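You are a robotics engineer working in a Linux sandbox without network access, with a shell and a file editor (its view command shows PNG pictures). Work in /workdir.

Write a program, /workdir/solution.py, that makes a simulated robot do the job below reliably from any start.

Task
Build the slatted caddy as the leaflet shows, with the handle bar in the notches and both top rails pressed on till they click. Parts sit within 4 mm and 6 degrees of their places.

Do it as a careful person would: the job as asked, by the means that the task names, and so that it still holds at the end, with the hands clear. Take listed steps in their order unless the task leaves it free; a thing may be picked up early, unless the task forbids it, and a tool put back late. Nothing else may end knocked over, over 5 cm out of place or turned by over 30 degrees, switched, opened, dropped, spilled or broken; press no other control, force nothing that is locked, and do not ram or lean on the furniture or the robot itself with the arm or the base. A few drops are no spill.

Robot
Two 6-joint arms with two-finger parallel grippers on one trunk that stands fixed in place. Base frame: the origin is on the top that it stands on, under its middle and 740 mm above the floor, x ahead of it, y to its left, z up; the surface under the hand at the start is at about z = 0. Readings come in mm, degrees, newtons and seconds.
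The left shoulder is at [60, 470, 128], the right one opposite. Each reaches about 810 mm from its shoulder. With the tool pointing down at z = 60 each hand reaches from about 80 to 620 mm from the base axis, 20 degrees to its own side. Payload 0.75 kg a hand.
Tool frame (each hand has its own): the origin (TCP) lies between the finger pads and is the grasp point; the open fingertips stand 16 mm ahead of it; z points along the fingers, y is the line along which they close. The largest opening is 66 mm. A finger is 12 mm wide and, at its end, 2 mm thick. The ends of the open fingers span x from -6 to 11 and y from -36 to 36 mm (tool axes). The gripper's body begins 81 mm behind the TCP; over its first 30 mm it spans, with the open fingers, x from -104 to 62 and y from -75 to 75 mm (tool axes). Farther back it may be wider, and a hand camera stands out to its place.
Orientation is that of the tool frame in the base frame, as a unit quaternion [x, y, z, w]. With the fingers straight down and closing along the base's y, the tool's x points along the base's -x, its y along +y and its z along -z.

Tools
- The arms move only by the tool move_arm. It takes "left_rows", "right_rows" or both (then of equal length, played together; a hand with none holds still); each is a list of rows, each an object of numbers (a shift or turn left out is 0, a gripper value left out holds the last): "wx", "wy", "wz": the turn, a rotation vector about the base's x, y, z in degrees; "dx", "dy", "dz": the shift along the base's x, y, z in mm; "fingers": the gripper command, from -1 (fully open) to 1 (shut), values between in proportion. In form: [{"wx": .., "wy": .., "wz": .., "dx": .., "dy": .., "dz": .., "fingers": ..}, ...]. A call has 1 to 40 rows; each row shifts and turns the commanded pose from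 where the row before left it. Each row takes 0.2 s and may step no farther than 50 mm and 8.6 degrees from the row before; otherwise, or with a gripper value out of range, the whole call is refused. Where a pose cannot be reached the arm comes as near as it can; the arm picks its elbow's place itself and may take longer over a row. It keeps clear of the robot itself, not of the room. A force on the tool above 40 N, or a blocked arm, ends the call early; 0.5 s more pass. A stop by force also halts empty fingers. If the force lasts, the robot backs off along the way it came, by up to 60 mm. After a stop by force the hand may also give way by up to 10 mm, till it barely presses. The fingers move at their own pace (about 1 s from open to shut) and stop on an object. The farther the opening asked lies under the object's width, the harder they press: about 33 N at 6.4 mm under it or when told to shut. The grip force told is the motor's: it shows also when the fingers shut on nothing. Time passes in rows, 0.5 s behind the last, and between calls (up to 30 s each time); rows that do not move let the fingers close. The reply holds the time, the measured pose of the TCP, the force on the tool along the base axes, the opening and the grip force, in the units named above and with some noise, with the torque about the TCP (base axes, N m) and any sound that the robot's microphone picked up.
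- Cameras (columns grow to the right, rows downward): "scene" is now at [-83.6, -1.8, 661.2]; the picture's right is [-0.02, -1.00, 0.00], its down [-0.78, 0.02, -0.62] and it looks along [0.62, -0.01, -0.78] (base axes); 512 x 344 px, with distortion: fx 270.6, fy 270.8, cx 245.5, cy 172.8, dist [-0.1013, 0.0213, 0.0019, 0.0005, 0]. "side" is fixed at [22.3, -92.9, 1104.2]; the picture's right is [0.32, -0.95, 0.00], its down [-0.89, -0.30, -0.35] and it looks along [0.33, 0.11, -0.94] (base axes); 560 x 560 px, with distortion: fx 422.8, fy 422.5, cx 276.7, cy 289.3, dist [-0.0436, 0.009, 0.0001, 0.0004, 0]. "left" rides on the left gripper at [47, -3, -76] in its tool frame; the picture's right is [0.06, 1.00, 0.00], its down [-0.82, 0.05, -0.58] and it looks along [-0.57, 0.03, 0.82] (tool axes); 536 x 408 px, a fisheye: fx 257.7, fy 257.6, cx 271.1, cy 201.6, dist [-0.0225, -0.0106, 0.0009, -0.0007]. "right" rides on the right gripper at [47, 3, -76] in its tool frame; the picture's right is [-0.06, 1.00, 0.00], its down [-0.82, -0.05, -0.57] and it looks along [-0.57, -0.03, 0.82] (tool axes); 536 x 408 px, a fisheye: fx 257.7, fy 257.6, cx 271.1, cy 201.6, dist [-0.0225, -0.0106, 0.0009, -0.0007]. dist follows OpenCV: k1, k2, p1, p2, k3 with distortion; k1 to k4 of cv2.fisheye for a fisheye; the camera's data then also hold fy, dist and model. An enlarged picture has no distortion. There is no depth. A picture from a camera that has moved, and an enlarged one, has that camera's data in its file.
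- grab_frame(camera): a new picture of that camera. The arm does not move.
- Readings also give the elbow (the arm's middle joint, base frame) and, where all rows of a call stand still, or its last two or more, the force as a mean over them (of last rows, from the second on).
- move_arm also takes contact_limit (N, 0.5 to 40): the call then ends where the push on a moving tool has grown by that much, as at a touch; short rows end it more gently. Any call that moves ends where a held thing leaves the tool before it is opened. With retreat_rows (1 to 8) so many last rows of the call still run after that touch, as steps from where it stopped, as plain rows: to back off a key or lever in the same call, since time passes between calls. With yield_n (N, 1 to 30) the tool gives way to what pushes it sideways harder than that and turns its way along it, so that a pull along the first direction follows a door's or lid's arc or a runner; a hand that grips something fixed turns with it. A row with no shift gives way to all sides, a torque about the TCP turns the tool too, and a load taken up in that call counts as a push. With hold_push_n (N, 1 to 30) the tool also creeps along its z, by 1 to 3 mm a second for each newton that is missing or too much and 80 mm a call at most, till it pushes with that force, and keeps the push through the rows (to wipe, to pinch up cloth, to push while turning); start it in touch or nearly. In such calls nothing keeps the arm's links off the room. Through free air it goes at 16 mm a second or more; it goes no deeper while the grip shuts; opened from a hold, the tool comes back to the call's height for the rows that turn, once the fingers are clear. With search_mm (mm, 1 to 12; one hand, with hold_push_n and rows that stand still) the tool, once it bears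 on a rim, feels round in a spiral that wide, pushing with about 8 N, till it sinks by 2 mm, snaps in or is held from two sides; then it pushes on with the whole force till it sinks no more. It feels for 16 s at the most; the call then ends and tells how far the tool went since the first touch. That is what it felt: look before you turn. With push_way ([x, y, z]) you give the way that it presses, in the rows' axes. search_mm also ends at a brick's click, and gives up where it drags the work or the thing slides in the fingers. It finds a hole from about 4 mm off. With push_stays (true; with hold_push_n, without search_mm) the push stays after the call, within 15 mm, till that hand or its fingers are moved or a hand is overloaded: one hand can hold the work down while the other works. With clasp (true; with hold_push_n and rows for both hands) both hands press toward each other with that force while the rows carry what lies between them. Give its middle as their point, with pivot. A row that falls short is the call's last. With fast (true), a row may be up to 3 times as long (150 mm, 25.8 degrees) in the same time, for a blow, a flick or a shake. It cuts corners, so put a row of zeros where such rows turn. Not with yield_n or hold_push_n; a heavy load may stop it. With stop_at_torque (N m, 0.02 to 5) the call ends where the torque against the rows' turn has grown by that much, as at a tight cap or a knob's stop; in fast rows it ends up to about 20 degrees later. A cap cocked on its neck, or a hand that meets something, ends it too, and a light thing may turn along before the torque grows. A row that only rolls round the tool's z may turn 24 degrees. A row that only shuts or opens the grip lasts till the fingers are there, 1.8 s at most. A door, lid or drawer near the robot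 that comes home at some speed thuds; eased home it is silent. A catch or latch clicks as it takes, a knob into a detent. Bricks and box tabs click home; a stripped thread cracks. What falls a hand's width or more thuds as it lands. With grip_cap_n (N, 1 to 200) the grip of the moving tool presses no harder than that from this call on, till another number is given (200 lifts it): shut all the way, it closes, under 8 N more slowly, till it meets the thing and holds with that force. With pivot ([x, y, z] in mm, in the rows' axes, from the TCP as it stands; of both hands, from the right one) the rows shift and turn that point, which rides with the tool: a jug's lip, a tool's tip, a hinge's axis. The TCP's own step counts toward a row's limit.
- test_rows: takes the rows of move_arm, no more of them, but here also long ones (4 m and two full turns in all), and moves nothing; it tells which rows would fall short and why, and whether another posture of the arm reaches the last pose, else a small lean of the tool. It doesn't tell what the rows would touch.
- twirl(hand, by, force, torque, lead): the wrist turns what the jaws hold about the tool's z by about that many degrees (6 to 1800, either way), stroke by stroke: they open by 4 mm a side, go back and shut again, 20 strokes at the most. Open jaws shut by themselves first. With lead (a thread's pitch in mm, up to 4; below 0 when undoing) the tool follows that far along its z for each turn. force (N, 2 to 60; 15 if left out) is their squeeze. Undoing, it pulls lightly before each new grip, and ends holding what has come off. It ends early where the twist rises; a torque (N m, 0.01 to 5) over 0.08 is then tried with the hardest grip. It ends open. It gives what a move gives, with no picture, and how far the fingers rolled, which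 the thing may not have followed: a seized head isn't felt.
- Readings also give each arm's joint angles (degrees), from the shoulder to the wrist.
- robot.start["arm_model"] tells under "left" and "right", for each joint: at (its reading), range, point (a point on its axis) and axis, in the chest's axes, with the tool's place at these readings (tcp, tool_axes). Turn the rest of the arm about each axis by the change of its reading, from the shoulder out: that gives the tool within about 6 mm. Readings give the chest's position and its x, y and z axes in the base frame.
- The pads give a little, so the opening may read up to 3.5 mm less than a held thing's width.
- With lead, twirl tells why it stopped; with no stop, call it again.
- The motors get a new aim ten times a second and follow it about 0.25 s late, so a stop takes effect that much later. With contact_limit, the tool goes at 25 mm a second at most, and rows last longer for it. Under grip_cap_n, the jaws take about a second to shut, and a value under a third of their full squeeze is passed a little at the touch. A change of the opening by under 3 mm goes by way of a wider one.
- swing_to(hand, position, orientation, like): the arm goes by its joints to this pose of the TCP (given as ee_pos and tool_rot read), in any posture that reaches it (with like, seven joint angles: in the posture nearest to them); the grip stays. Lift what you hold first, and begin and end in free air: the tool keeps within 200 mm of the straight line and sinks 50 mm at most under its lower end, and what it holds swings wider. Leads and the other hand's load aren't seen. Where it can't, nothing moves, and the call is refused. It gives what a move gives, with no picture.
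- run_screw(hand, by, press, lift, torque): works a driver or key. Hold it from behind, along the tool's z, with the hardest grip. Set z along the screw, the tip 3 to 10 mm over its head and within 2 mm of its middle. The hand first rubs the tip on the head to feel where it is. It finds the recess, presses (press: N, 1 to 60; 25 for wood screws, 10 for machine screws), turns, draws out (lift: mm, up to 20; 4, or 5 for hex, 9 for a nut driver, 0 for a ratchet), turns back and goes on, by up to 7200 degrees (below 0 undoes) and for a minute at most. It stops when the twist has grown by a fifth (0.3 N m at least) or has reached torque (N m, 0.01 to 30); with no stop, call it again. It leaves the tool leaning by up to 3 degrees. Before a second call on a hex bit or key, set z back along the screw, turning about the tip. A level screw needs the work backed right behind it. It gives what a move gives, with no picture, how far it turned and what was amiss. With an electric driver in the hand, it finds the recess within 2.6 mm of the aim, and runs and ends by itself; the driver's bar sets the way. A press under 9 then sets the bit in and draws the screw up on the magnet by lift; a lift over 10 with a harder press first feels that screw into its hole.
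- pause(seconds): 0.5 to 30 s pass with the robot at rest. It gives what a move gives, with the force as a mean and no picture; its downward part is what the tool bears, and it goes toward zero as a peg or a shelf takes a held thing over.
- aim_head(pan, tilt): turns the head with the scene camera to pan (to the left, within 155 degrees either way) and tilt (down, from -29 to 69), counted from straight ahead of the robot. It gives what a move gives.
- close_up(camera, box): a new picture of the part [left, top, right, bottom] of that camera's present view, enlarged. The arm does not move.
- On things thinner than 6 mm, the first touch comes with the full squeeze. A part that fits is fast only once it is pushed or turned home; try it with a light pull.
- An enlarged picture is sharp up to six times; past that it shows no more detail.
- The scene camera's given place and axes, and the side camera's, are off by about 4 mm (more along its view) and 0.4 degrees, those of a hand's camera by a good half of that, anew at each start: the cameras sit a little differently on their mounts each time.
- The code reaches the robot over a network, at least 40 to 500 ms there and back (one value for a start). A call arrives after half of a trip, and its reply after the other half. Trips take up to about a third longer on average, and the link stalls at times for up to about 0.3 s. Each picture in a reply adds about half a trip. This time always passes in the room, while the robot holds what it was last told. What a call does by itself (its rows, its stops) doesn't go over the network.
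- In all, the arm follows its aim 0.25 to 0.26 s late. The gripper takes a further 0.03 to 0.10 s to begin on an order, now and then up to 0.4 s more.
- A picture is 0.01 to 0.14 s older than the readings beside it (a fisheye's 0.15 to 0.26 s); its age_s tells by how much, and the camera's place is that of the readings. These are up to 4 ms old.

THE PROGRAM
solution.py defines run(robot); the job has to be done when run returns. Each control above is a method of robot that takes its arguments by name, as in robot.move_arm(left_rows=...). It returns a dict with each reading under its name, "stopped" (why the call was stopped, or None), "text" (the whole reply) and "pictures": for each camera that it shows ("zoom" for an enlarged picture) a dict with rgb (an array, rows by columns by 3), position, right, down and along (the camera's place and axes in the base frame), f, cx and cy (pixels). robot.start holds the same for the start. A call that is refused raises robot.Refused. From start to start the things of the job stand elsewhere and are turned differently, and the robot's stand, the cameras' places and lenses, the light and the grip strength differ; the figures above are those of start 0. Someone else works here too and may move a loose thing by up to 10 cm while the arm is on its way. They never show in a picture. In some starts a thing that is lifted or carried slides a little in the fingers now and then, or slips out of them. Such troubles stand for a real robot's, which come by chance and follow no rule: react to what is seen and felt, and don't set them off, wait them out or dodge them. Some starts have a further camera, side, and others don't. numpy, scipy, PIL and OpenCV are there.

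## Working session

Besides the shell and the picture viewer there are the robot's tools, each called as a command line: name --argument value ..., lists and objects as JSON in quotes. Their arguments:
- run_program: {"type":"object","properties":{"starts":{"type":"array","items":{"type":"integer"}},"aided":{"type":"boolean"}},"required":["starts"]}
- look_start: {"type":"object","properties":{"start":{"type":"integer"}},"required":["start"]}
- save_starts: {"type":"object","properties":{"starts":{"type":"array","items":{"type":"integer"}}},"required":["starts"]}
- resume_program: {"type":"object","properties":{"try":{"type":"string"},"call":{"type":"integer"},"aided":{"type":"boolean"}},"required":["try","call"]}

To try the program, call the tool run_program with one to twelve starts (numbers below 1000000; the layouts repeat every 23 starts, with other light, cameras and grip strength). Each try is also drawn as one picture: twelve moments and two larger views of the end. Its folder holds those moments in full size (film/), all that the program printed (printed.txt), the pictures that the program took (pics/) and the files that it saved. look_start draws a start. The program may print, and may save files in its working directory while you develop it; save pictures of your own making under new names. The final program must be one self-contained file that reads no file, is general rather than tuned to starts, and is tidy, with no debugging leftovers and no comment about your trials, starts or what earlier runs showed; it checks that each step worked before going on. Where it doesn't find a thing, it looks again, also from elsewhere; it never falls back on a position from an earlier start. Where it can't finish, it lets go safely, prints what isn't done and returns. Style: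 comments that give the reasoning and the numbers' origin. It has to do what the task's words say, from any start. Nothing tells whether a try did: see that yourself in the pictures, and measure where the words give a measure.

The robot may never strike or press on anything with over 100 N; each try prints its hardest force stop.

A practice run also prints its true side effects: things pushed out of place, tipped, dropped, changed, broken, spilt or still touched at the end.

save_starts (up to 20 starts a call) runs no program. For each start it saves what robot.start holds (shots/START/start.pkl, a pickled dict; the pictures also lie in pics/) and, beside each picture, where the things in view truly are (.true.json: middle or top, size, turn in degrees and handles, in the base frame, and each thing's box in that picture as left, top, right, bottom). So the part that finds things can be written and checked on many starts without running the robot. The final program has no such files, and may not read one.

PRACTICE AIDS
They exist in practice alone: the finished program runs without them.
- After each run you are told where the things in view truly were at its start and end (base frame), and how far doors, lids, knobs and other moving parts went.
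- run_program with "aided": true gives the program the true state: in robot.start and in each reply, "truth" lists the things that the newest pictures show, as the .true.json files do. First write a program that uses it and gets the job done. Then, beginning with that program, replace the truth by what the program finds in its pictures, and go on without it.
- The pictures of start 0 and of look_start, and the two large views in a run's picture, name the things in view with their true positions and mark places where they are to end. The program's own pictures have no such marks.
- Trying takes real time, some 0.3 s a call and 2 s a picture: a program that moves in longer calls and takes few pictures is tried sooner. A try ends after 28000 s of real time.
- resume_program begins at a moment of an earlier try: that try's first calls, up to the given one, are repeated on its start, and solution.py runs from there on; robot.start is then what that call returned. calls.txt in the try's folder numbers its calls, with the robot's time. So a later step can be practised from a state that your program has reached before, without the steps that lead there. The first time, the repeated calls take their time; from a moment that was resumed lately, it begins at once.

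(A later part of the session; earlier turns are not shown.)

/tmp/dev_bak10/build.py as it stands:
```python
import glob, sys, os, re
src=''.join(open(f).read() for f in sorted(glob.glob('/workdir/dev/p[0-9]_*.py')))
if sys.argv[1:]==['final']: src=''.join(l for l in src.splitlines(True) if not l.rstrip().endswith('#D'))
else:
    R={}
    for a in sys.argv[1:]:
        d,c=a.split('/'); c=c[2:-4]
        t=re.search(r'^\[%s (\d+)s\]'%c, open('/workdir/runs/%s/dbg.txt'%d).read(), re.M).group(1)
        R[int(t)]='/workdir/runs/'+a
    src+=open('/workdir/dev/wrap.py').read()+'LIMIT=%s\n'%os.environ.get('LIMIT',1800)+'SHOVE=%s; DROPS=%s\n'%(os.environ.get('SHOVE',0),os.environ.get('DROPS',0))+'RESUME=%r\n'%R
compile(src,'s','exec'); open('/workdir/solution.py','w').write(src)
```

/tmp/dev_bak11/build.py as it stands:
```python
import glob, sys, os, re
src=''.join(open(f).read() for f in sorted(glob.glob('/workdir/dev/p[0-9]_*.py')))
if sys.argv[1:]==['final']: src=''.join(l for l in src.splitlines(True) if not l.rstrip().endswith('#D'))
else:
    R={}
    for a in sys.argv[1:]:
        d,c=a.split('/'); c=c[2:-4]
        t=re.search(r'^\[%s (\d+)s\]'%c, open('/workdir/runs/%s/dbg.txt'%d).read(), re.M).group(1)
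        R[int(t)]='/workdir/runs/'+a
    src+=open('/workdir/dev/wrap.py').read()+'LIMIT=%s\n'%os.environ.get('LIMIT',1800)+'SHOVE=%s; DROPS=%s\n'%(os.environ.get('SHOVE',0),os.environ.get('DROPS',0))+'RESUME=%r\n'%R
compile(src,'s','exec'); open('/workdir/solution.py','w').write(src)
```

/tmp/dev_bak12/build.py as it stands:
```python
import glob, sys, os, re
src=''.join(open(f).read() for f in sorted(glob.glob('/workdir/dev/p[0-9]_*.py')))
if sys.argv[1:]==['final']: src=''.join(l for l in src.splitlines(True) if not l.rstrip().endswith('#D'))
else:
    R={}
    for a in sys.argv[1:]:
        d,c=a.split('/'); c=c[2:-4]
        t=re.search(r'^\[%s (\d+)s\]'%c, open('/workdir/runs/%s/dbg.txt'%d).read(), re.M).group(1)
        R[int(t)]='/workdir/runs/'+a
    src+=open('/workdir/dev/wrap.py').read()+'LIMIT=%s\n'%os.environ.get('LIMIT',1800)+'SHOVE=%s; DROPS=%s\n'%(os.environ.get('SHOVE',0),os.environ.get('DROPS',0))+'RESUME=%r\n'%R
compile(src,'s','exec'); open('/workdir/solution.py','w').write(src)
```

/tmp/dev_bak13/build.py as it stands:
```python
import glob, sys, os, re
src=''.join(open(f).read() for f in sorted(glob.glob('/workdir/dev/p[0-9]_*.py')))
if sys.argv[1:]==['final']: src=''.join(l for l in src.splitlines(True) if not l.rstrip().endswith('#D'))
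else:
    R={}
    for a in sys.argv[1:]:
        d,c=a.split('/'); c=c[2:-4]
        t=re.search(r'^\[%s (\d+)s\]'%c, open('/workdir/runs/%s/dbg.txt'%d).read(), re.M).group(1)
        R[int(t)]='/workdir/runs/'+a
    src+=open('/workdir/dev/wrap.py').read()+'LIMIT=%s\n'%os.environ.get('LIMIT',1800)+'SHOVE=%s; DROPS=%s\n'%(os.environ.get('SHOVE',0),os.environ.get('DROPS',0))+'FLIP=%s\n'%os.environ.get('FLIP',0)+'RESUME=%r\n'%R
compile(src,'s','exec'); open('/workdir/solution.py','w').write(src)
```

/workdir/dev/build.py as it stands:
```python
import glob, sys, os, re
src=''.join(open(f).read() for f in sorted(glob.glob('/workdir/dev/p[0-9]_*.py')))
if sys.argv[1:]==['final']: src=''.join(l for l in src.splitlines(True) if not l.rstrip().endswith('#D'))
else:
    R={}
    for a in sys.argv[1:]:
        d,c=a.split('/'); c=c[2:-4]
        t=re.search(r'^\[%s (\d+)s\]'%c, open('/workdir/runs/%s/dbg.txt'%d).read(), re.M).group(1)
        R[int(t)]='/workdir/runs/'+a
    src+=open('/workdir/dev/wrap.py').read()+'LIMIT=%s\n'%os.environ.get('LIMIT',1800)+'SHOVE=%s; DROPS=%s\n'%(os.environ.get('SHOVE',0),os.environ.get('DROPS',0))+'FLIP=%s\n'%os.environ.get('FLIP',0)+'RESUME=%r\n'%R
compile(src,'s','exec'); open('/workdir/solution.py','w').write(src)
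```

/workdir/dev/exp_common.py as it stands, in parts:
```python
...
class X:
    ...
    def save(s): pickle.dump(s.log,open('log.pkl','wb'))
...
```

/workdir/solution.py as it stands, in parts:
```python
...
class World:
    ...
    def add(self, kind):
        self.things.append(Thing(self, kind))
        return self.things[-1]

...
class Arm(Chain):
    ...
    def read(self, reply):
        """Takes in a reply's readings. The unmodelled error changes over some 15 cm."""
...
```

```bash
cd /workdir; python dev/build.py final; cp solution.py /tmp/final_049.py; awk 'length>100' solution.py; wc -l solution.py; tail -6 solution.py; grep -n 'debug\|checkpoint\|#D\|open(' solution.py; python -m pyflakes solution.py 2>&1 | head; python - <<'E'
import ast,re,collections
s=open('/workdir/solution.py').read()
t=ast.parse(s)
names=set()
for n in ast.walk(t):
    if isinstance(n,(ast.FunctionDef,ast.ClassDef)): names.add(n.name)
for n in t.body:
    if isinstance(n,ast.Assign):
        for m in ast.walk(n.targets[0]):
            if isinstance(m,ast.Name): names.add(m.id)
print([n for n in names if len(re.findall(r'\b'+n+r'\b',s))<2])
E
sed -n 1,40p solution.py
```

```text
2170 solution.py

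def run(robot):
    builder = Builder(robot)
    for arm in builder.arms:
        arm.swing(PARK)
    builder.build()
python3.13: No module named pyflakes
['run']
"""Builds the slatted caddy: eight slats, the handle bar and two top rails.

The fits are tight (a 12 mm slat in a 13.3 mm groove) and the arms' readings are off by up to
a centimetre, so all aiming is done by sight. One Kalman filter holds the places of the parts
together with the errors of the arms and cameras; each picture updates it by matching the
edges of simple box models. Lengths are in mm, angles in degrees, forces in N.
"""
import re
from itertools import permutations, product

import cv2
import numpy as np
from scipy.spatial.transform import Rotation

X, Y, Z = np.eye(3)


# ------------------------------------------------------------------------------------ poses

def pose(place=(0, 0, 0), turn=(0, 0, 0)):
    """4 x 4 pose of a place and a rotation vector. Like all below, it works on stacks too."""
    place, turn = np.broadcast_arrays(np.asarray(place, float), np.asarray(turn, float))
    m = np.zeros(place.shape[:-1] + (4, 4))
    rotation = Rotation.from_rotvec(turn.reshape(-1, 3).copy(), degrees=True)
    m[..., :3, :3] = rotation.as_matrix().reshape(place.shape + (3,))
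    m[..., :3, 3] = place
    m[..., 3, 3] = 1
    return m


def about(axis, degrees):
    return pose(turn=np.multiply.outer(degrees, axis))


def inv(m):
    return np.linalg.inv(m)


def moved(m, points):
    return points @ np.swapaxes(m[..., :3, :3], -1, -2) + m[..., None, :3, 3]
```

run_program --starts '[312,313,314,315,316,317,318,319,320,321,322,323]'

```text
start 312: the program ran to its end; ended at 826 s after 407 calls; force stops 0; side effects: none; picture: runs/049_start312/film.png
truly, at the start (base frame, mm): caddy base middle [215.0, 0.0, 59.0], turned -49.0 degrees; long side slat middle [160.0, 310.0, 31.0], turned -114.0 degrees; plain end slat middle [309.0, -224.0, 31.0], turned -88.0 degrees; long side slat middle [207.0, 289.0, 31.0], turned -114.0 degrees; plain end slat middle [257.0, -225.0, 31.0], turned -88.0 degrees; long side slat middle [255.0, 268.0, 31.0], turned -114.0 degrees; notched end slat middle [205.0, -227.0, 31.0], turned -88.0 degrees; long side slat middle [303.0, 247.0, 31.0], turned -114.0 degrees; notched end slat middle [153.0, -228.0, 31.0], turned -88.0 degrees; handle bar middle [497.0, 380.0, 9.0], turned 71.0 degrees; top rail middle [451.0, -323.0, 8.0], turned 7.0 degrees; top rail middle [301.0, -414.0, 8.0], turned -64.0 degrees; leaflet middle [541.0, 0.0, 133.0], turned -97.0 degrees; slat holder middle [231.0, 278.0, 10.0], turned -114.0 degrees; slat holder middle [231.0, -226.0, 10.0], turned -88.0 degrees
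truly, at the end (base frame, mm): caddy base middle [216.0, 1.0, 59.0], turned -49.0 degrees; long side slat middle [263.0, 40.0, 39.0], turned 131.0 degrees; plain end slat middle [150.0, 76.0, 39.0], turned 41.0 degrees; long side slat middle [169.0, -41.0, 39.0], turned 131.0 degrees; plain end slat middle [281.0, -75.0, 39.0], turned -139.0 degrees; long side slat middle [263.0, 41.0, 84.0], turned -49.0 degrees; notched end slat middle [151.0, 77.0, 84.0], turned 40.0 degrees; long side slat middle [169.0, -40.0, 84.0], turned -49.0 degrees; notched end slat middle [280.0, -76.0, 84.0], turned -139.0 degrees; handle bar middle [216.0, -1.0, 97.0], turned 130.0 degrees; top rail middle [148.0, 79.0, 114.0], turned 131.0 degrees; top rail middle [283.0, -77.0, 114.0], turned 131.0 degrees; slat holder middle [231.0, 278.0, 10.0], turned -114.0 degrees; slat holder middle [231.0, -226.0, 10.0], turned -88.0 degrees
The caddy is built.

start 313: the program ran to its end; ended at 812 s after 407 calls; force stops 0; side effects: none; picture: runs/049_start313/film.png
truly, at the start (base frame, mm): caddy base middle [235.0, -89.0, 59.0], turned 123.0 degrees; long side slat middle [151.0, 179.0, 31.0], turned -88.0 degrees; plain end slat middle [353.0, -320.0, 31.0], turned -91.0 degrees; long side slat middle [203.0, 180.0, 31.0], turned -88.0 degrees; plain end slat middle [301.0, -319.0, 31.0], turned -91.0 degrees; long side slat middle [255.0, 182.0, 31.0], turned -88.0 degrees; notched end slat middle [249.0, -318.0, 31.0], turned -91.0 degrees; long side slat middle [307.0, 183.0, 31.0], turned -88.0 degrees; notched end slat middle [197.0, -317.0, 31.0], turned -91.0 degrees; handle bar middle [370.0, 189.0, 9.0], turned 94.0 degrees; top rail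 middle [307.0, -428.0, 8.0], turned -83.0 degrees; top rail middle [333.0, -539.0, 8.0], turned 125.0 degrees; slat holder middle [275.0, -319.0, 10.0], turned -91.0 degrees; slat holder middle [229.0, 181.0, 10.0], turned -88.0 degrees; leaflet middle [585.0, -139.0, 133.0], turned -91.0 degrees
truly, at the end (base frame, mm): caddy base middle [209.0, -63.0, 59.0], turned 117.0 degrees; long side slat middle [264.0, -35.0, 39.0], turned 118.0 degrees; plain end slat middle [163.0, 26.0, 39.0], turned 28.0 degrees; long side slat middle [155.0, -92.0, 39.0], turned 117.0 degrees; plain end slat middle [255.0, -152.0, 39.0], turned -152.0 degrees; long side slat middle [264.0, -36.0, 84.0], turned 117.0 degrees; notched end slat middle [163.0, 26.0, 84.0], turned 27.0 degrees; long side slat middle [153.0, -91.0, 84.0], turned 117.0 degrees; notched end slat middle [255.0, -152.0, 84.0], turned -153.0 degrees; handle bar middle [208.0, -63.0, 97.0], turned 117.0 degrees; top rail middle [257.0, -154.0, 114.0], turned 118.0 degrees; top rail middle [162.0, 29.0, 114.0], turned -62.0 degrees; slat holder middle [275.0, -319.0, 10.0], turned -91.0 degrees
Setback: the right arm was held up (stopped in row 12 (right hand): the held thing left the tool; the commanded pose is now the measured one).
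The caddy is built.

start 314: the program ran to its end; ended at 798 s after 385 calls; force stops 0; side effects: none; picture: runs/049_start314/film.png
truly, at the start (base frame, mm): caddy base middle [196.0, 30.0, 59.0], turned 12.0 degrees; long side slat middle [172.0, 246.0, 31.0], turned -77.0 degrees; plain end slat middle [416.0, -193.0, 31.0], turned -90.0 degrees; long side slat middle [222.0, 257.0, 31.0], turned -77.0 degrees; plain end slat middle [364.0, -193.0, 31.0], turned -90.0 degrees; long side slat middle [273.0, 269.0, 31.0], turned -77.0 degrees; notched end slat middle [312.0, -194.0, 31.0], turned -90.0 degrees; long side slat middle [324.0, 281.0, 31.0], turned -77.0 degrees; notched end slat middle [260.0, -194.0, 31.0], turned -90.0 degrees; handle bar middle [488.0, 318.0, 9.0], turned -67.0 degrees; top rail middle [385.0, -332.0, 8.0], turned -79.0 degrees; top rail middle [343.0, -451.0, 8.0], turned 57.0 degrees; slat holder middle [338.0, -193.0, 10.0], turned -90.0 degrees; slat holder middle [248.0, 263.0, 10.0], turned -77.0 degrees; leaflet middle [567.0, -23.0, 133.0], turned -90.0 degrees
truly, at the end (base frame, mm): caddy base middle [219.0, 8.0, 59.0], turned -33.0 degrees; long side slat middle [253.0, 59.0, 39.0], turned 147.0 degrees; plain end slat middle [136.0, 63.0, 39.0], turned 57.0 degrees; long side slat middle [186.0, -45.0, 39.0], turned 147.0 degrees; plain end slat middle [303.0, -46.0, 39.0], turned -123.0 degrees; long side slat middle [254.0, 59.0, 84.0], turned -33.0 degrees; notched end slat middle [135.0, 62.0, 84.0], turned -123.0 degrees; long side slat middle [186.0, -45.0, 84.0], turned -33.0 degrees; notched end slat middle [302.0, -48.0, 84.0], turned -123.0 degrees; handle bar middle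 [219.0, 6.0, 97.0], turned -33.0 degrees; top rail middle [133.0, 64.0, 114.0], turned 147.0 degrees; top rail middle [305.0, -48.0, 114.0], turned 147.0 degrees; slat holder middle [248.0, 263.0, 10.0], turned -77.0 degrees
The caddy is built.

start 315: the program ran to its end; ended at 752 s after 411 calls; force stops 0; side effects: none; picture: runs/049_start315/film.png
truly, at the start (base frame, mm): caddy base middle [213.0, -37.0, 59.0], turned 9.0 degrees; long side slat middle [174.0, 211.0, 31.0], turned -106.0 degrees; plain end slat middle [378.0, -263.0, 31.0], turned -80.0 degrees; long side slat middle [224.0, 196.0, 31.0], turned -106.0 degrees; plain end slat middle [327.0, -272.0, 31.0], turned -80.0 degrees; long side slat middle [274.0, 181.0, 31.0], turned -106.0 degrees; notched end slat middle [275.0, -281.0, 31.0], turned -80.0 degrees; long side slat middle [324.0, 167.0, 31.0], turned -106.0 degrees; notched end slat middle [224.0, -291.0, 31.0], turned -80.0 degrees; handle bar middle [435.0, -59.0, 9.0], turned 98.0 degrees; top rail middle [485.0, -391.0, 8.0], turned 175.0 degrees; top rail middle [345.0, -471.0, 8.0], turned 124.0 degrees; slat holder middle [301.0, -277.0, 10.0], turned -80.0 degrees; slat holder middle [249.0, 189.0, 10.0], turned -106.0 degrees; leaflet middle [621.0, 38.0, 133.0], turned -93.0 degrees
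truly, at the end (base frame, mm): caddy base middle [212.0, -35.0, 59.0], turned -44.0 degrees; long side slat middle [255.0, 9.0, 39.0], turned 136.0 degrees; plain end slat middle [141.0, 36.0, 39.0], turned 46.0 degrees; long side slat middle [170.0, -81.0, 39.0], turned -44.0 degrees; plain end slat middle [285.0, -103.0, 39.0], turned 47.0 degrees; long side slat middle [255.0, 9.0, 84.0], turned -44.0 degrees; notched end slat middle [140.0, 35.0, 84.0], turned -134.0 degrees; long side slat middle [169.0, -80.0, 84.0], turned -44.0 degrees; notched end slat middle [285.0, -103.0, 84.0], turned 46.0 degrees; handle bar middle [212.0, -33.0, 97.0], turned -44.0 degrees; top rail middle [138.0, 37.0, 114.0], turned -43.0 degrees; top rail middle [286.0, -106.0, 114.0], turned 137.0 degrees; slat holder middle [301.0, -277.0, 10.0], turned -80.0 degrees
The caddy is built.

start 316: the program ran to its end; ended at 682 s after 372 calls; force stops 0; side effects: none; picture: runs/049_start316/film.png
truly, at the start (base frame, mm): caddy base middle [237.0, -36.0, 59.0], turned -42.0 degrees; long side slat middle [145.0, 210.0, 31.0], turned -75.0 degrees; plain end slat middle [376.0, -263.0, 31.0], turned -90.0 degrees; long side slat middle [195.0, 223.0, 31.0], turned -75.0 degrees; plain end slat middle [324.0, -263.0, 31.0], turned -90.0 degrees; long side slat middle [245.0, 237.0, 31.0], turned -75.0 degrees; notched end slat middle [272.0, -263.0, 31.0], turned -90.0 degrees; long side slat middle [296.0, 250.0, 31.0], turned -75.0 degrees; notched end slat middle [220.0, -262.0, 31.0], turned -90.0 degrees; handle bar middle [485.0, 267.0, 9.0], turned 16.0 degrees; top rail middle [422.0, -75.0, 8.0], turned -1.0 degrees; top rail middle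 [370.0, -401.0, 8.0], turned 101.0 degrees; slat holder middle [298.0, -263.0, 10.0], turned -90.0 degrees; slat holder middle [220.0, 230.0, 10.0], turned -75.0 degrees; leaflet middle [606.0, -36.0, 133.0], turned -85.0 degrees
truly, at the end (base frame, mm): caddy base middle [237.0, -35.0, 59.0], turned -42.0 degrees; long side slat middle [279.0, 10.0, 39.0], turned -42.0 degrees; plain end slat middle [163.0, 33.0, 39.0], turned 49.0 degrees; long side slat middle [197.0, -83.0, 39.0], turned -42.0 degrees; plain end slat middle [312.0, -101.0, 39.0], turned -131.0 degrees; long side slat middle [279.0, 11.0, 84.0], turned 138.0 degrees; notched end slat middle [311.0, -102.0, 84.0], turned -132.0 degrees; long side slat middle [197.0, -82.0, 84.0], turned 138.0 degrees; notched end slat middle [162.0, 32.0, 84.0], turned 48.0 degrees; handle bar middle [236.0, -35.0, 97.0], turned 138.0 degrees; top rail middle [161.0, 34.0, 114.0], turned -42.0 degrees; top rail middle [314.0, -104.0, 114.0], turned 138.0 degrees; slat holder middle [296.0, -263.0, 10.0], turned -91.0 degrees; slat holder middle [221.0, 230.0, 10.0], turned -76.0 degrees
The caddy is built.

start 317: the program ran to its end; ended at 709 s after 407 calls; force stops 0; side effects: none; picture: runs/049_start317/film.png
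truly, at the start (base frame, mm): caddy base middle [197.0, -47.0, 59.0], turned 6.0 degrees; long side slat middle [107.0, 253.0, 31.0], turned -122.0 degrees; plain end slat middle [366.0, -269.0, 31.0], turned -85.0 degrees; long side slat middle [151.0, 225.0, 31.0], turned -122.0 degrees; plain end slat middle [314.0, -273.0, 31.0], turned -85.0 degrees; long side slat middle [196.0, 198.0, 31.0], turned -122.0 degrees; notched end slat middle [262.0, -278.0, 31.0], turned -85.0 degrees; long side slat middle [240.0, 170.0, 31.0], turned -122.0 degrees; notched end slat middle [211.0, -282.0, 31.0], turned -85.0 degrees; handle bar middle [421.0, 233.0, 9.0], turned 18.0 degrees; top rail middle [325.0, -370.0, 8.0], turned -92.0 degrees; top rail middle [288.0, -522.0, 8.0], turned 65.0 degrees; slat holder middle [288.0, -275.0, 10.0], turned -85.0 degrees; leaflet middle [566.0, -58.0, 133.0], turned -85.0 degrees; slat holder middle [173.0, 212.0, 10.0], turned -122.0 degrees
truly, at the end (base frame, mm): caddy base middle [206.0, -69.0, 59.0], turned -61.0 degrees; long side slat middle [260.0, -39.0, 39.0], turned 119.0 degrees; plain end slat middle [159.0, 20.0, 39.0], turned -151.0 degrees; long side slat middle [152.0, -99.0, 39.0], turned 119.0 degrees; plain end slat middle [254.0, -156.0, 39.0], turned 29.0 degrees; long side slat middle [261.0, -40.0, 84.0], turned -62.0 degrees; notched end slat middle [157.0, 19.0, 84.0], turned -151.0 degrees; long side slat middle [152.0, -99.0, 84.0], turned -61.0 degrees; notched end slat middle [253.0, -157.0, 84.0], turned 29.0 degrees; handle bar middle [205.0, -69.0, 97.0], turned 119.0 degrees; top rail middle [157.0, 22.0, 114.0], turned -61.0 degrees; top rail middle [256.0, -159.0, 114.0], turned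 -61.0 degrees; slat holder middle [288.0, -275.0, 10.0], turned -85.0 degrees
Setback: the right arm was held up (stopped in row 12 (right hand): the held thing left the tool; the commanded pose is now the measured one).
The caddy is built.

start 318: the program ran to its end; ended at 919 s after 411 calls; force stops 0; side effects: none; picture: runs/049_start318/film.png
truly, at the start (base frame, mm): caddy base middle [263.0, -34.0, 59.0], turned -99.0 degrees; long side slat middle [162.0, 252.0, 31.0], turned -96.0 degrees; plain end slat middle [313.0, -280.0, 31.0], turned -100.0 degrees; long side slat middle [214.0, 247.0, 31.0], turned -96.0 degrees; plain end slat middle [262.0, -270.0, 31.0], turned -100.0 degrees; long side slat middle [265.0, 242.0, 31.0], turned -96.0 degrees; notched end slat middle [211.0, -261.0, 31.0], turned -100.0 degrees; long side slat middle [317.0, 237.0, 31.0], turned -96.0 degrees; notched end slat middle [160.0, -251.0, 31.0], turned -100.0 degrees; handle bar middle [456.0, 225.0, 9.0], turned -122.0 degrees; top rail middle [327.0, -401.0, 8.0], turned -75.0 degrees; top rail middle [256.0, -505.0, 8.0], turned 100.0 degrees; slat holder middle [240.0, 244.0, 10.0], turned -96.0 degrees; leaflet middle [567.0, -122.0, 133.0], turned -93.0 degrees; slat holder middle [237.0, -265.0, 10.0], turned -100.0 degrees
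truly, at the end (base frame, mm): caddy base middle [207.0, -44.0, 59.0], turned -61.0 degrees; long side slat middle [262.0, -15.0, 39.0], turned 119.0 degrees; plain end slat middle [160.0, 44.0, 39.0], turned 29.0 degrees; long side slat middle [154.0, -75.0, 39.0], turned 119.0 degrees; plain end slat middle [256.0, -131.0, 39.0], turned -151.0 degrees; long side slat middle [261.0, -14.0, 84.0], turned -61.0 degrees; notched end slat middle [256.0, -131.0, 84.0], turned -151.0 degrees; long side slat middle [153.0, -75.0, 84.0], turned -61.0 degrees; notched end slat middle [159.0, 44.0, 84.0], turned 29.0 degrees; handle bar middle [207.0, -44.0, 97.0], turned -61.0 degrees; top rail middle [157.0, 46.0, 114.0], turned 119.0 degrees; top rail middle [257.0, -134.0, 114.0], turned -61.0 degrees; slat holder middle [237.0, -265.0, 10.0], turned -100.0 degrees; slat holder middle [239.0, 244.0, 10.0], turned -96.0 degrees
Setback: the right arm was held up (stopped in row 12 (right hand): the held thing left the tool; the commanded pose is now the measured one).
The caddy is built.

start 319: the program ran to its end; ended at 845 s after 435 calls; force stops 0; side effects: none; picture: runs/049_start319/film.png
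truly, at the start (base frame, mm): caddy base middle [202.0, 8.0, 59.0], turned -79.0 degrees; long side slat middle [205.0, 262.0, 31.0], turned -85.0 degrees; plain end slat middle [391.0, -261.0, 31.0], turned -68.0 degrees; long side slat middle [257.0, 266.0, 31.0], turned -85.0 degrees; plain end slat middle [343.0, -281.0, 31.0], turned -68.0 degrees; long side slat middle [309.0, 271.0, 31.0], turned -85.0 degrees; notched end slat middle [295.0, -300.0, 31.0], turned -68.0 degrees; long side slat middle [361.0, 275.0, 31.0], turned -85.0 degrees; notched end slat middle [247.0, -320.0, 31.0], turned -68.0 degrees; handle bar middle [538.0, 295.0, 9.0], turned 85.0 degrees; top rail middle [275.0, -546.0, 8.0], turned -83.0 degrees; top rail middle [221.0, -431.0, 8.0], turned -95.0 degrees; slat holder middle [283.0, 269.0, 10.0], turned -85.0 degrees; leaflet middle [595.0, -125.0, 133.0], turned -84.0 degrees; slat holder middle [319.0, -290.0, 10.0], turned -68.0 degrees
truly, at the end (base frame, mm): caddy base middle [215.0, -24.0, 59.0], turned -48.0 degrees; long side slat middle [261.0, 17.0, 39.0], turned 132.0 degrees; plain end slat middle [147.0, 50.0, 39.0], turned 43.0 degrees; long side slat middle [169.0, -67.0, 39.0], turned 132.0 degrees; plain end slat middle [282.0, -97.0, 39.0], turned -138.0 degrees; long side slat middle [262.0, 16.0, 84.0], turned -48.0 degrees; notched end slat middle [148.0, 51.0, 84.0], turned -138.0 degrees; long side slat middle [169.0, -66.0, 84.0], turned -48.0 degrees; notched end slat middle [283.0, -98.0, 84.0], turned -138.0 degrees; handle bar middle [216.0, -25.0, 97.0], turned 132.0 degrees; top rail middle [146.0, 52.0, 114.0], turned 132.0 degrees; top rail middle [284.0, -100.0, 114.0], turned 132.0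 degrees; slat holder middle [319.0, -290.0, 10.0], turned -68.0 degrees; slat holder middle [283.0, 269.0, 10.0], turned -85.0 degrees
The caddy is built.

start 320: the program ran to its end; ended at 809 s after 429 calls; force stops 0; side effects: none; picture: runs/049_start320/film.png
truly, at the start (base frame, mm): caddy base middle [338.0, -10.0, 59.0], turned -91.0 degrees; long side slat middle [126.0, 257.0, 31.0], turned -99.0 degrees; plain end slat middle [303.0, -218.0, 31.0], turned -94.0 degrees; long side slat middle [177.0, 249.0, 31.0], turned -99.0 degrees; plain end slat middle [251.0, -214.0, 31.0], turned -94.0 degrees; long side slat middle [228.0, 240.0, 31.0], turned -99.0 degrees; notched end slat middle [199.0, -210.0, 31.0], turned -94.0 degrees; long side slat middle [280.0, 232.0, 31.0], turned -99.0 degrees; notched end slat middle [147.0, -206.0, 31.0], turned -94.0 degrees; handle bar middle [420.0, 317.0, 9.0], turned 141.0 degrees; top rail middle [210.0, -327.0, 8.0], turned 94.0 degrees; top rail middle [433.0, -415.0, 8.0], turned -162.0 degrees; slat holder middle [225.0, -212.0, 10.0], turned -94.0 degrees; leaflet middle [609.0, -50.0, 133.0], turned -93.0 degrees; slat holder middle [203.0, 244.0, 10.0], turned -99.0 degrees
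truly, at the end (base frame, mm): caddy base middle [217.0, -12.0, 59.0], turned -25.0 degrees; long side slat middle [245.0, 43.0, 39.0], turned 155.0 degrees; plain end slat middle [127.0, 31.0, 39.0], turned 65.0 degrees; long side slat middle [192.0, -69.0, 39.0], turned 155.0 degrees; plain end slat middle [308.0, -55.0, 39.0], turned -115.0 degrees; long side slat middle [243.0, 45.0, 84.0], turned 155.0 degrees; notched end slat middle [127.0, 30.0, 84.0], turned -115.0 degrees; long side slat middle [192.0, -69.0, 84.0], turned 155.0 degrees; notched end slat middle [308.0, -55.0, 84.0], turned 65.0 degrees; handle bar middle [217.0, -12.0, 97.0], turned 155.0 degrees; top rail middle [311.0, -55.0, 114.0], turned -25.0 degrees; top rail middle [124.0, 32.0, 114.0], turned -25.0 degrees; slat holder middle [203.0, 244.0, 10.0], turned -99.0 degrees; slat holder middle [225.0, -212.0, 10.0], turned -94.0 degrees
Setback: the long slat has slipped out of the fingers.
Setback: the right arm was held up (stopped in row 12 (right hand): the held thing left the tool; the commanded pose is now the measured one).
The caddy is built.

start 321: the program ran to its end; ended at 1085 s after 508 calls; force stops 0; side effects: none; picture: runs/049_start321/film.png
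truly, at the start (base frame, mm): caddy base middle [255.0, -113.0, 59.0], turned 9.0 degrees; long side slat middle [204.0, 137.0, 31.0], turned -94.0 degrees; plain end slat middle [298.0, -285.0, 31.0], turned -84.0 degrees; long side slat middle [256.0, 133.0, 31.0], turned -94.0 degrees; plain end slat middle [247.0, -290.0, 31.0], turned -84.0 degrees; long side slat middle [307.0, 129.0, 31.0], turned -94.0 degrees; notched end slat middle [195.0, -295.0, 31.0], turned -84.0 degrees; long side slat middle [359.0, 125.0, 31.0], turned -94.0 degrees; notched end slat middle [143.0, -300.0, 31.0], turned -84.0 degrees; handle bar middle [490.0, 180.0, 9.0], turned -86.0 degrees; top rail middle [457.0, -415.0, 8.0], turned 96.0 degrees; top rail middle [239.0, -433.0, 8.0], turned -104.0 degrees; slat holder middle [281.0, 131.0, 10.0], turned -94.0 degrees; slat holder middle [221.0, -292.0, 10.0], turned -84.0 degrees; leaflet middle [602.0, -159.0, 133.0], turned -91.0 degrees
truly, at the end (base frame, mm): caddy base middle [236.0, -53.0, 59.0], turned -7.0 degrees; long side slat middle [245.0, 8.0, 39.0], turned 173.0 degrees; plain end slat middle [336.0, -64.0, 39.0], turned -96.0 degrees; long side slat middle [231.0, -114.0, 39.0], turned -7.0 degrees; plain end slat middle [137.0, -40.0, 39.0], turned -96.0 degrees; long side slat middle [244.0, 8.0, 84.0], turned 173.0 degrees; notched end slat middle [137.0, -40.0, 84.0], turned 83.0 degrees; long side slat middle [231.0, -114.0, 84.0], turned -6.0 degrees; notched end slat middle [336.0, -64.0, 84.0], turned 83.0 degrees; handle bar middle [235.0, -52.0, 97.0], turned -7.0 degrees; top rail middle [339.0, -64.0, 114.0], turned -6.0 degrees; top rail middle [134.0, -41.0, 114.0], turned 174.0 degrees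; slat holder middle [221.0, -292.0, 10.0], turned -84.0 degrees
Setback: the right arm was held up (stopped in row 12 (right hand): the held thing left the tool; the commanded pose is now the measured one).
Setback: the right arm was held up (stopped in row 11 (right hand): the held thing left the tool; the commanded pose is now the measured one).
Setback: the right arm was held up (stopped in row 17 (right hand): the held thing left the tool; the commanded pose is now the measured one).
The caddy is built.

start 322: the program ran to its end; ended at 766 s after 421 calls; force stops 0; side effects: none; picture: runs/049_start322/film.png
truly, at the start (base frame, mm): caddy base middle [249.0, 59.0, 59.0], turned 142.0 degrees; long side slat middle [205.0, 372.0, 31.0], turned -101.0 degrees; plain end slat middle [378.0, -170.0, 31.0], turned -90.0 degrees; long side slat middle [256.0, 362.0, 31.0], turned -101.0 degrees; plain end slat middle [326.0, -170.0, 31.0], turned -90.0 degrees; long side slat middle [307.0, 352.0, 31.0], turned -101.0 degrees; notched end slat middle [274.0, -170.0, 31.0], turned -90.0 degrees; long side slat middle [358.0, 342.0, 31.0], turned -101.0 degrees; notched end slat middle [222.0, -170.0, 31.0], turned -90.0 degrees; handle bar middle [640.0, 339.0, 9.0], turned -58.0 degrees; top rail middle [196.0, -295.0, 8.0], turned 113.0 degrees; top rail middle [411.0, -397.0, 8.0], turned 34.0 degrees; slat holder middle [282.0, 357.0, 10.0], turned -101.0 degrees; slat holder middle [300.0, -170.0, 10.0], turned -90.0 degrees; leaflet middle [617.0, -31.0, 133.0], turned -88.0 degrees
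truly, at the end (base frame, mm): caddy base middle [230.0, 15.0, 59.0], turned 157.0 degrees; long side slat middle [255.0, 71.0, 39.0], turned 157.0 degrees; plain end slat middle [322.0, -24.0, 39.0], turned -112.0 degrees; long side slat middle [207.0, -43.0, 39.0], turned 157.0 degrees; plain end slat middle [138.0, 54.0, 39.0], turned 68.0 degrees; long side slat middle [253.0, 72.0, 84.0], turned 157.0 degrees; notched end slat middle [137.0, 52.0, 84.0], turned -113.0 degrees; long side slat middle [207.0, -44.0, 84.0], turned -23.0 degrees; notched end slat middle [322.0, -25.0, 84.0], turned -113.0 degrees; handle bar middle [230.0, 13.0, 97.0], turned -23.0 degrees; top rail middle [325.0, -25.0, 114.0], turned -22.0 degrees; top rail middle [135.0, 54.0, 114.0], turned 158.0 degrees; slat holder middle [281.0, 357.0, 10.0], turned -101.0 degrees
Setback: the left arm was held up (stopped in row 15 (left hand): the held thing left the tool; the commanded pose is now the measured one).
The caddy is built.

start 323: the program ran to its end; ended at 718 s after 403 calls; force stops 0; side effects: none; picture: runs/049_start323/film.png
truly, at the start (base frame, mm): caddy base middle [200.0, -48.0, 59.0], turned 175.0 degrees; long side slat middle [123.0, 211.0, 31.0], turned -76.0 degrees; plain end slat middle [389.0, -263.0, 31.0], turned -108.0 degrees; long side slat middle [174.0, 223.0, 31.0], turned -76.0 degrees; plain end slat middle [340.0, -246.0, 31.0], turned -108.0 degrees; long side slat middle [224.0, 235.0, 31.0], turned -76.0 degrees; notched end slat middle [290.0, -230.0, 31.0], turned -108.0 degrees; long side slat middle [275.0, 248.0, 31.0], turned -76.0 degrees; notched end slat middle [241.0, -213.0, 31.0], turned -108.0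 degrees; handle bar middle [381.0, 357.0, 9.0], turned 87.0 degrees; top rail middle [467.0, -442.0, 8.0], turned 1.0 degrees; top rail middle [201.0, -356.0, 8.0], turned -82.0 degrees; slat holder middle [199.0, 229.0, 10.0], turned -76.0 degrees; slat holder middle [315.0, -238.0, 10.0], turned -108.0 degrees; leaflet middle [593.0, -109.0, 133.0], turned -95.0 degrees
truly, at the end (base frame, mm): caddy base middle [230.0, -14.0, 59.0], turned 146.0 degrees; long side slat middle [265.0, 38.0, 39.0], turned -34.0 degrees; plain end slat middle [147.0, 42.0, 39.0], turned 57.0 degrees; long side slat middle [195.0, -66.0, 39.0], turned -34.0 degrees; plain end slat middle [313.0, -69.0, 39.0], turned -124.0 degrees; long side slat middle [264.0, 38.0, 84.0], turned 146.0 degrees; notched end slat middle [146.0, 42.0, 84.0], turned -124.0 degrees; long side slat middle [196.0, -66.0, 84.0], turned 146.0 degrees; notched end slat middle [313.0, -70.0, 84.0], turned -124.0 degrees; handle bar middle [228.0, -14.0, 97.0], turned 146.0 degrees; top rail middle [144.0, 43.0, 114.0], turned 147.0 degrees; top rail middle [315.0, -71.0, 114.0], turned 147.0 degrees; slat holder middle [315.0, -238.0, 10.0], turned -108.0 degrees; slat holder middle [199.0, 229.0, 10.0], turned -76.0 degrees
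The caddy is built.
```

```bash
cd /workdir; cmp solution.py /tmp/final_049.py && echo same; cat dev/measure.py; ls runs/049_start312; ls runs/049_start312/film; head -5 runs/049_start312/calls.txt; cat runs/049_start312/printed.txt
```

```text
same
# lines: start: base x y yaw | kind x y z yaw; ...   (L long, E plain, N notched, B bar, R rail)
import sys, numpy as np
P={'L':[(0,s*62,z,0) for s in(-1,1) for z in(38.5,83.5)],'E':[(s*100,0,38.5,90) for s in(-1,1)],'N':[(s*100,0,83.5,90) for s in(-1,1)],'B':[(0,0,97.5,0)],'R':[(s*103,0,113.5,0) for s in(-1,1)]}
for l in sys.stdin:
    if not l.strip(): continue
    h,r=l.split('|'); n,bx,by,a=h.replace(':','').split(); bx,by,a=float(bx),float(by),float(a); c,s=np.cos(np.radians(a)),np.sin(np.radians(a)); w=[];used=set();rz=[]
    for p in r.split(';'):
        k,*v=p.split(); x,y,z,t=map(float,v); u=np.array([c*(x-bx)+s*(y-by),-s*(x-bx)+c*(y-by),z])
        i=min(range(len(P[k])),key=lambda i:np.linalg.norm(u-P[k][i][:3])); used.add((k,i))
        w.append((np.linalg.norm(u-P[k][i][:3]),abs((t-a-P[k][i][3]+90)%180-90)))
        if k=='R': rz.append(z)
    print(n,'seats',len(used),'worst %.1f mm %.0f deg'%tuple(np.max(w,0)),'rail z',rz)
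calls.txt
film
film.png
pics
printed.txt
solution.py
00_0s.png
01_29s.png
02_83s.png
03_113s.png
04_145s.png
05_192s.png
06_277s.png
07_343s.png
08_424s.png
09_532s.png
10_734s.png
11_826s.png
1 5.0 s swing_to
2 7.6 s swing_to
3 9.1 s aim_head
4 9.3 s close_up
5 11.1 s close_up
The caddy is built.
```

View /workdir/runs/049_start321/film.png

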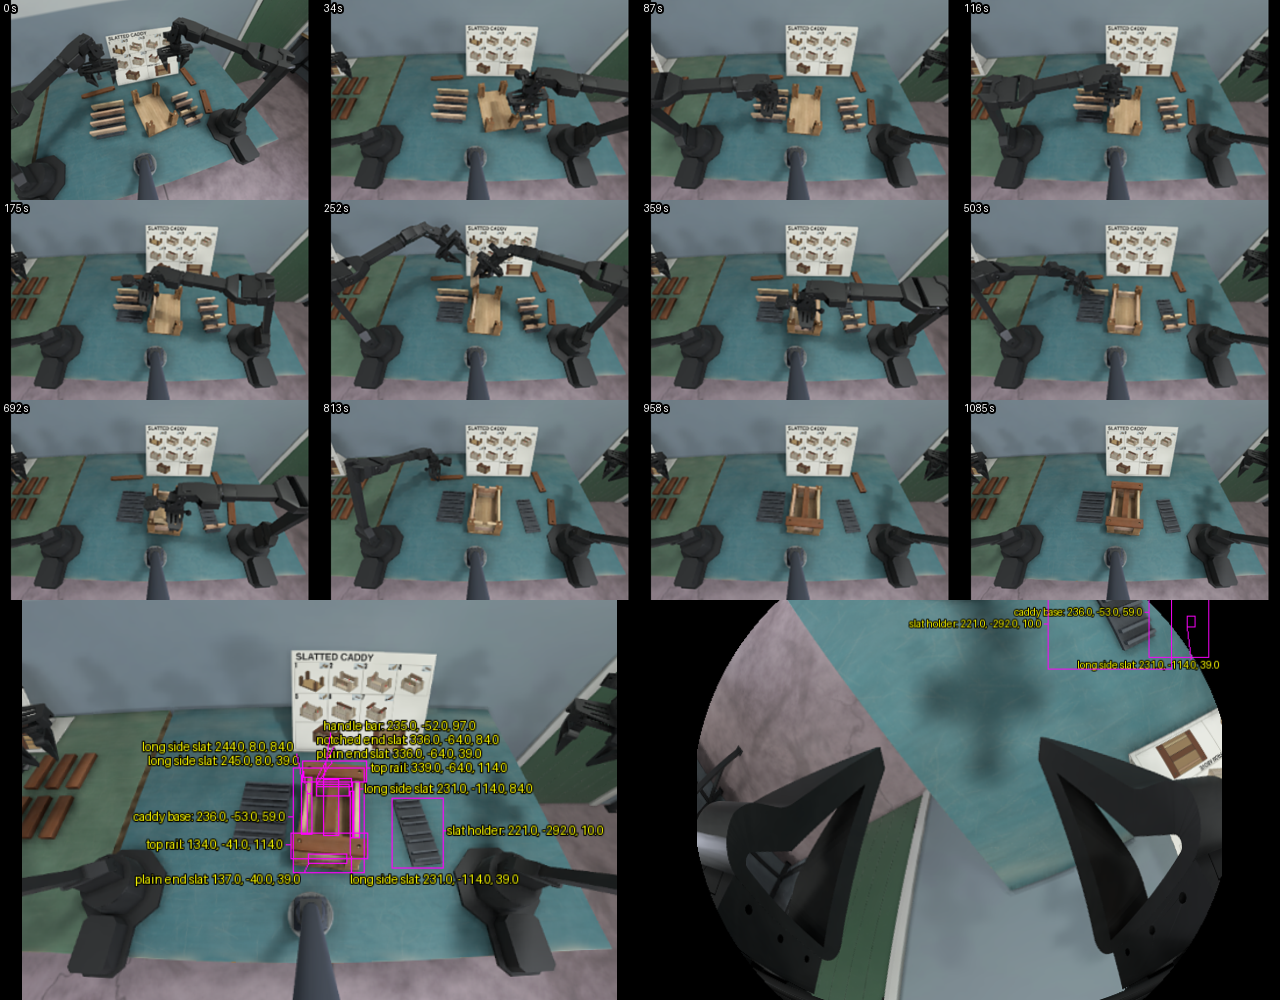

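```bash
cd /workdir; python dev/measure.py <<'E'
312: 216 1 -49|L 263 40 39 131;E 150 76 39 41;L 169 -41 39 131;E 281 -75 39 -139;L 263 41 84 -49;N 151 77 84 40;L 169 -40 84 -49;N 280 -76 84 -139;B 216 -1 97 130;R 148 79 114 131;R 283 -77 114 131
313: 209 -63 117|L 264 -35 39 118;E 163 26 39 28;L 155 -92 39 117;E 255 -152 39 -152;L 264 -36 84 117;N 163 26 84 27;L 153 -91 84 117;N 255 -152 84 -153;B 208 -63 97 117;R 257 -154 114 118;R 162 29 114 -62
314: 219 8 -33|L 253 59 39 147;E 136 63 39 57;L 186 -45 39 147;E 303 -46 39 -123;L 254 59 84 -33;N 135 62 84 -123;L 186 -45 84 -33;N 302 -48 84 -123;B 219 6 97 -33;R 133 64 114 147;R 305 -48 114 147
315: 212 -35 -44|L 255 9 39 136;E 141 36 39 46;L 170 -81 39 -44;E 285 -103 39 47;L 255 9 84 -44;N 140 35 84 -134;L 169 -80 84 -44;N 285 -103 84 46;B 212 -33 97 -44;R 138 37 114 -43;R 286 -106 114 137
316: 237 -35 -42|L 279 10 39 -42;E 163 33 39 49;L 197 -83 39 -42;E 312 -101 39 -131;L 279 11 84 138;N 311 -102 84 -132;L 197 -82 84 138;N 162 32 84 48;B 236 -35 97 138;R 161 34 114 -42;R 314 -104 114 138
317: 206 -69 -61|L 260 -39 39 119;E 159 20 39 -151;L 152 -99 39 119;E 254 -156 39 29;L 261 -40 84 -62;N 157 19 84 -151;L 152 -99 84 -61;N 253 -157 84 29;B 205 -69 97 119;R 157 22 114 -61;R 256 -159 114 -61
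318: 207 -44 -61|L 262 -15 39 119;E 160 44 39 29;L 154 -75 39 119;E 256 -131 39 -151;L 261 -14 84 -61;N 256 -131 84 -151;L 153 -75 84 -61;N 159 44 84 29;B 207 -44 97 -61;R 157 46 114 119;R 257 -134 114 -61
319: 215 -24 -48|L 261 17 39 132;E 147 50 39 43;L 169 -67 39 132;E 282 -97 39 -138;L 262 16 84 -48;N 148 51 84 -138;L 169 -66 84 -48;N 283 -98 84 -138;B 216 -25 97 132;R 146 52 114 132;R 284 -100 114 132
320: 217 -12 -25|L 245 43 39 155;E 127 31 39 65;L 192 -69 39 155;E 308 -55 39 -115;L 243 45 84 155;N 127 30 84 -115;L 192 -69 84 155;N 308 -55 84 65;B 217 -12 97 155;R 311 -55 114 -25;R 124 32 114 -25
321: 236 -53 -7|L 245 8 39 173;E 336 -64 39 -96;L 231 -114 39 -7;E 137 -40 39 -96;L 244 8 84 173;N 137 -40 84 83;L 231 -114 84 -6;N 336 -64 84 83;B 235 -52 97 -7;R 339 -64 114 -6;R 134 -41 114 174
322: 230 15 157|L 255 71 39 157;E 322 -24 39 -112;L 207 -43 39 157;E 138 54 39 68;L 253 72 84 157;N 137 52 84 -113;L 207 -44 84 -23;N 322 -25 84 -113;B 230 13 97 -23;R 325 -25 114 -22;R 135 54 114 158
323: 230 -14 146|L 265 38 39 -34;E 147 42 39 57;L 195 -66 39 -34;E 313 -69 39 -124;L 264 38 84 146;N 146 42 84 -124;L 196 -66 84 146;N 313 -70 84 -124;B 228 -14 97 146;R 144 43 114 147;R 315 -71 114 147
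E
python - <<'E'
from PIL import Image, ImageDraw
import glob
W,H=380,330
sheet=Image.new('RGB',(4*W,3*H))
for i,s in enumerate(range(312,324)):
    f=sorted(glob.glob(f'/workdir/runs/049_start{s}/film/*.png'))[-1]
    im=Image.open(f).convert('RGB'); w,h=im.size
    im=im.crop((int(w*.32),int(h*.3),int(w*.72),int(h*.82))).resize((W,H),Image.LANCZOS)
    ImageDraw.Draw(im).text((4,4),str(s),fill='yellow'); sheet.paste(im,(i%4*W,i//4*H))
sheet.save('/tmp/ends_049.png')
E
```

```text
312 seats 11 worst 2.3 mm 1 deg rail z [114.0, 114.0]
313 seats 11 worst 1.6 mm 1 deg rail z [114.0, 114.0]
314 seats 11 worst 2.1 mm 0 deg rail z [114.0, 114.0]
315 seats 11 worst 2.1 mm 1 deg rail z [114.0, 114.0]
316 seats 11 worst 2.5 mm 1 deg rail z [114.0, 114.0]
317 seats 11 worst 2.2 mm 1 deg rail z [114.0, 114.0]
318 seats 11 worst 1.7 mm 0 deg rail z [114.0, 114.0]
319 seats 11 worst 1.8 mm 1 deg rail z [114.0, 114.0]
320 seats 11 worst 2.2 mm 0 deg rail z [114.0, 114.0]
321 seats 11 worst 2.7 mm 1 deg rail z [114.0, 114.0]
322 seats 11 worst 2.3 mm 1 deg rail z [114.0, 114.0]
323 seats 11 worst 2.1 mm 1 deg rail z [114.0, 114.0]
```

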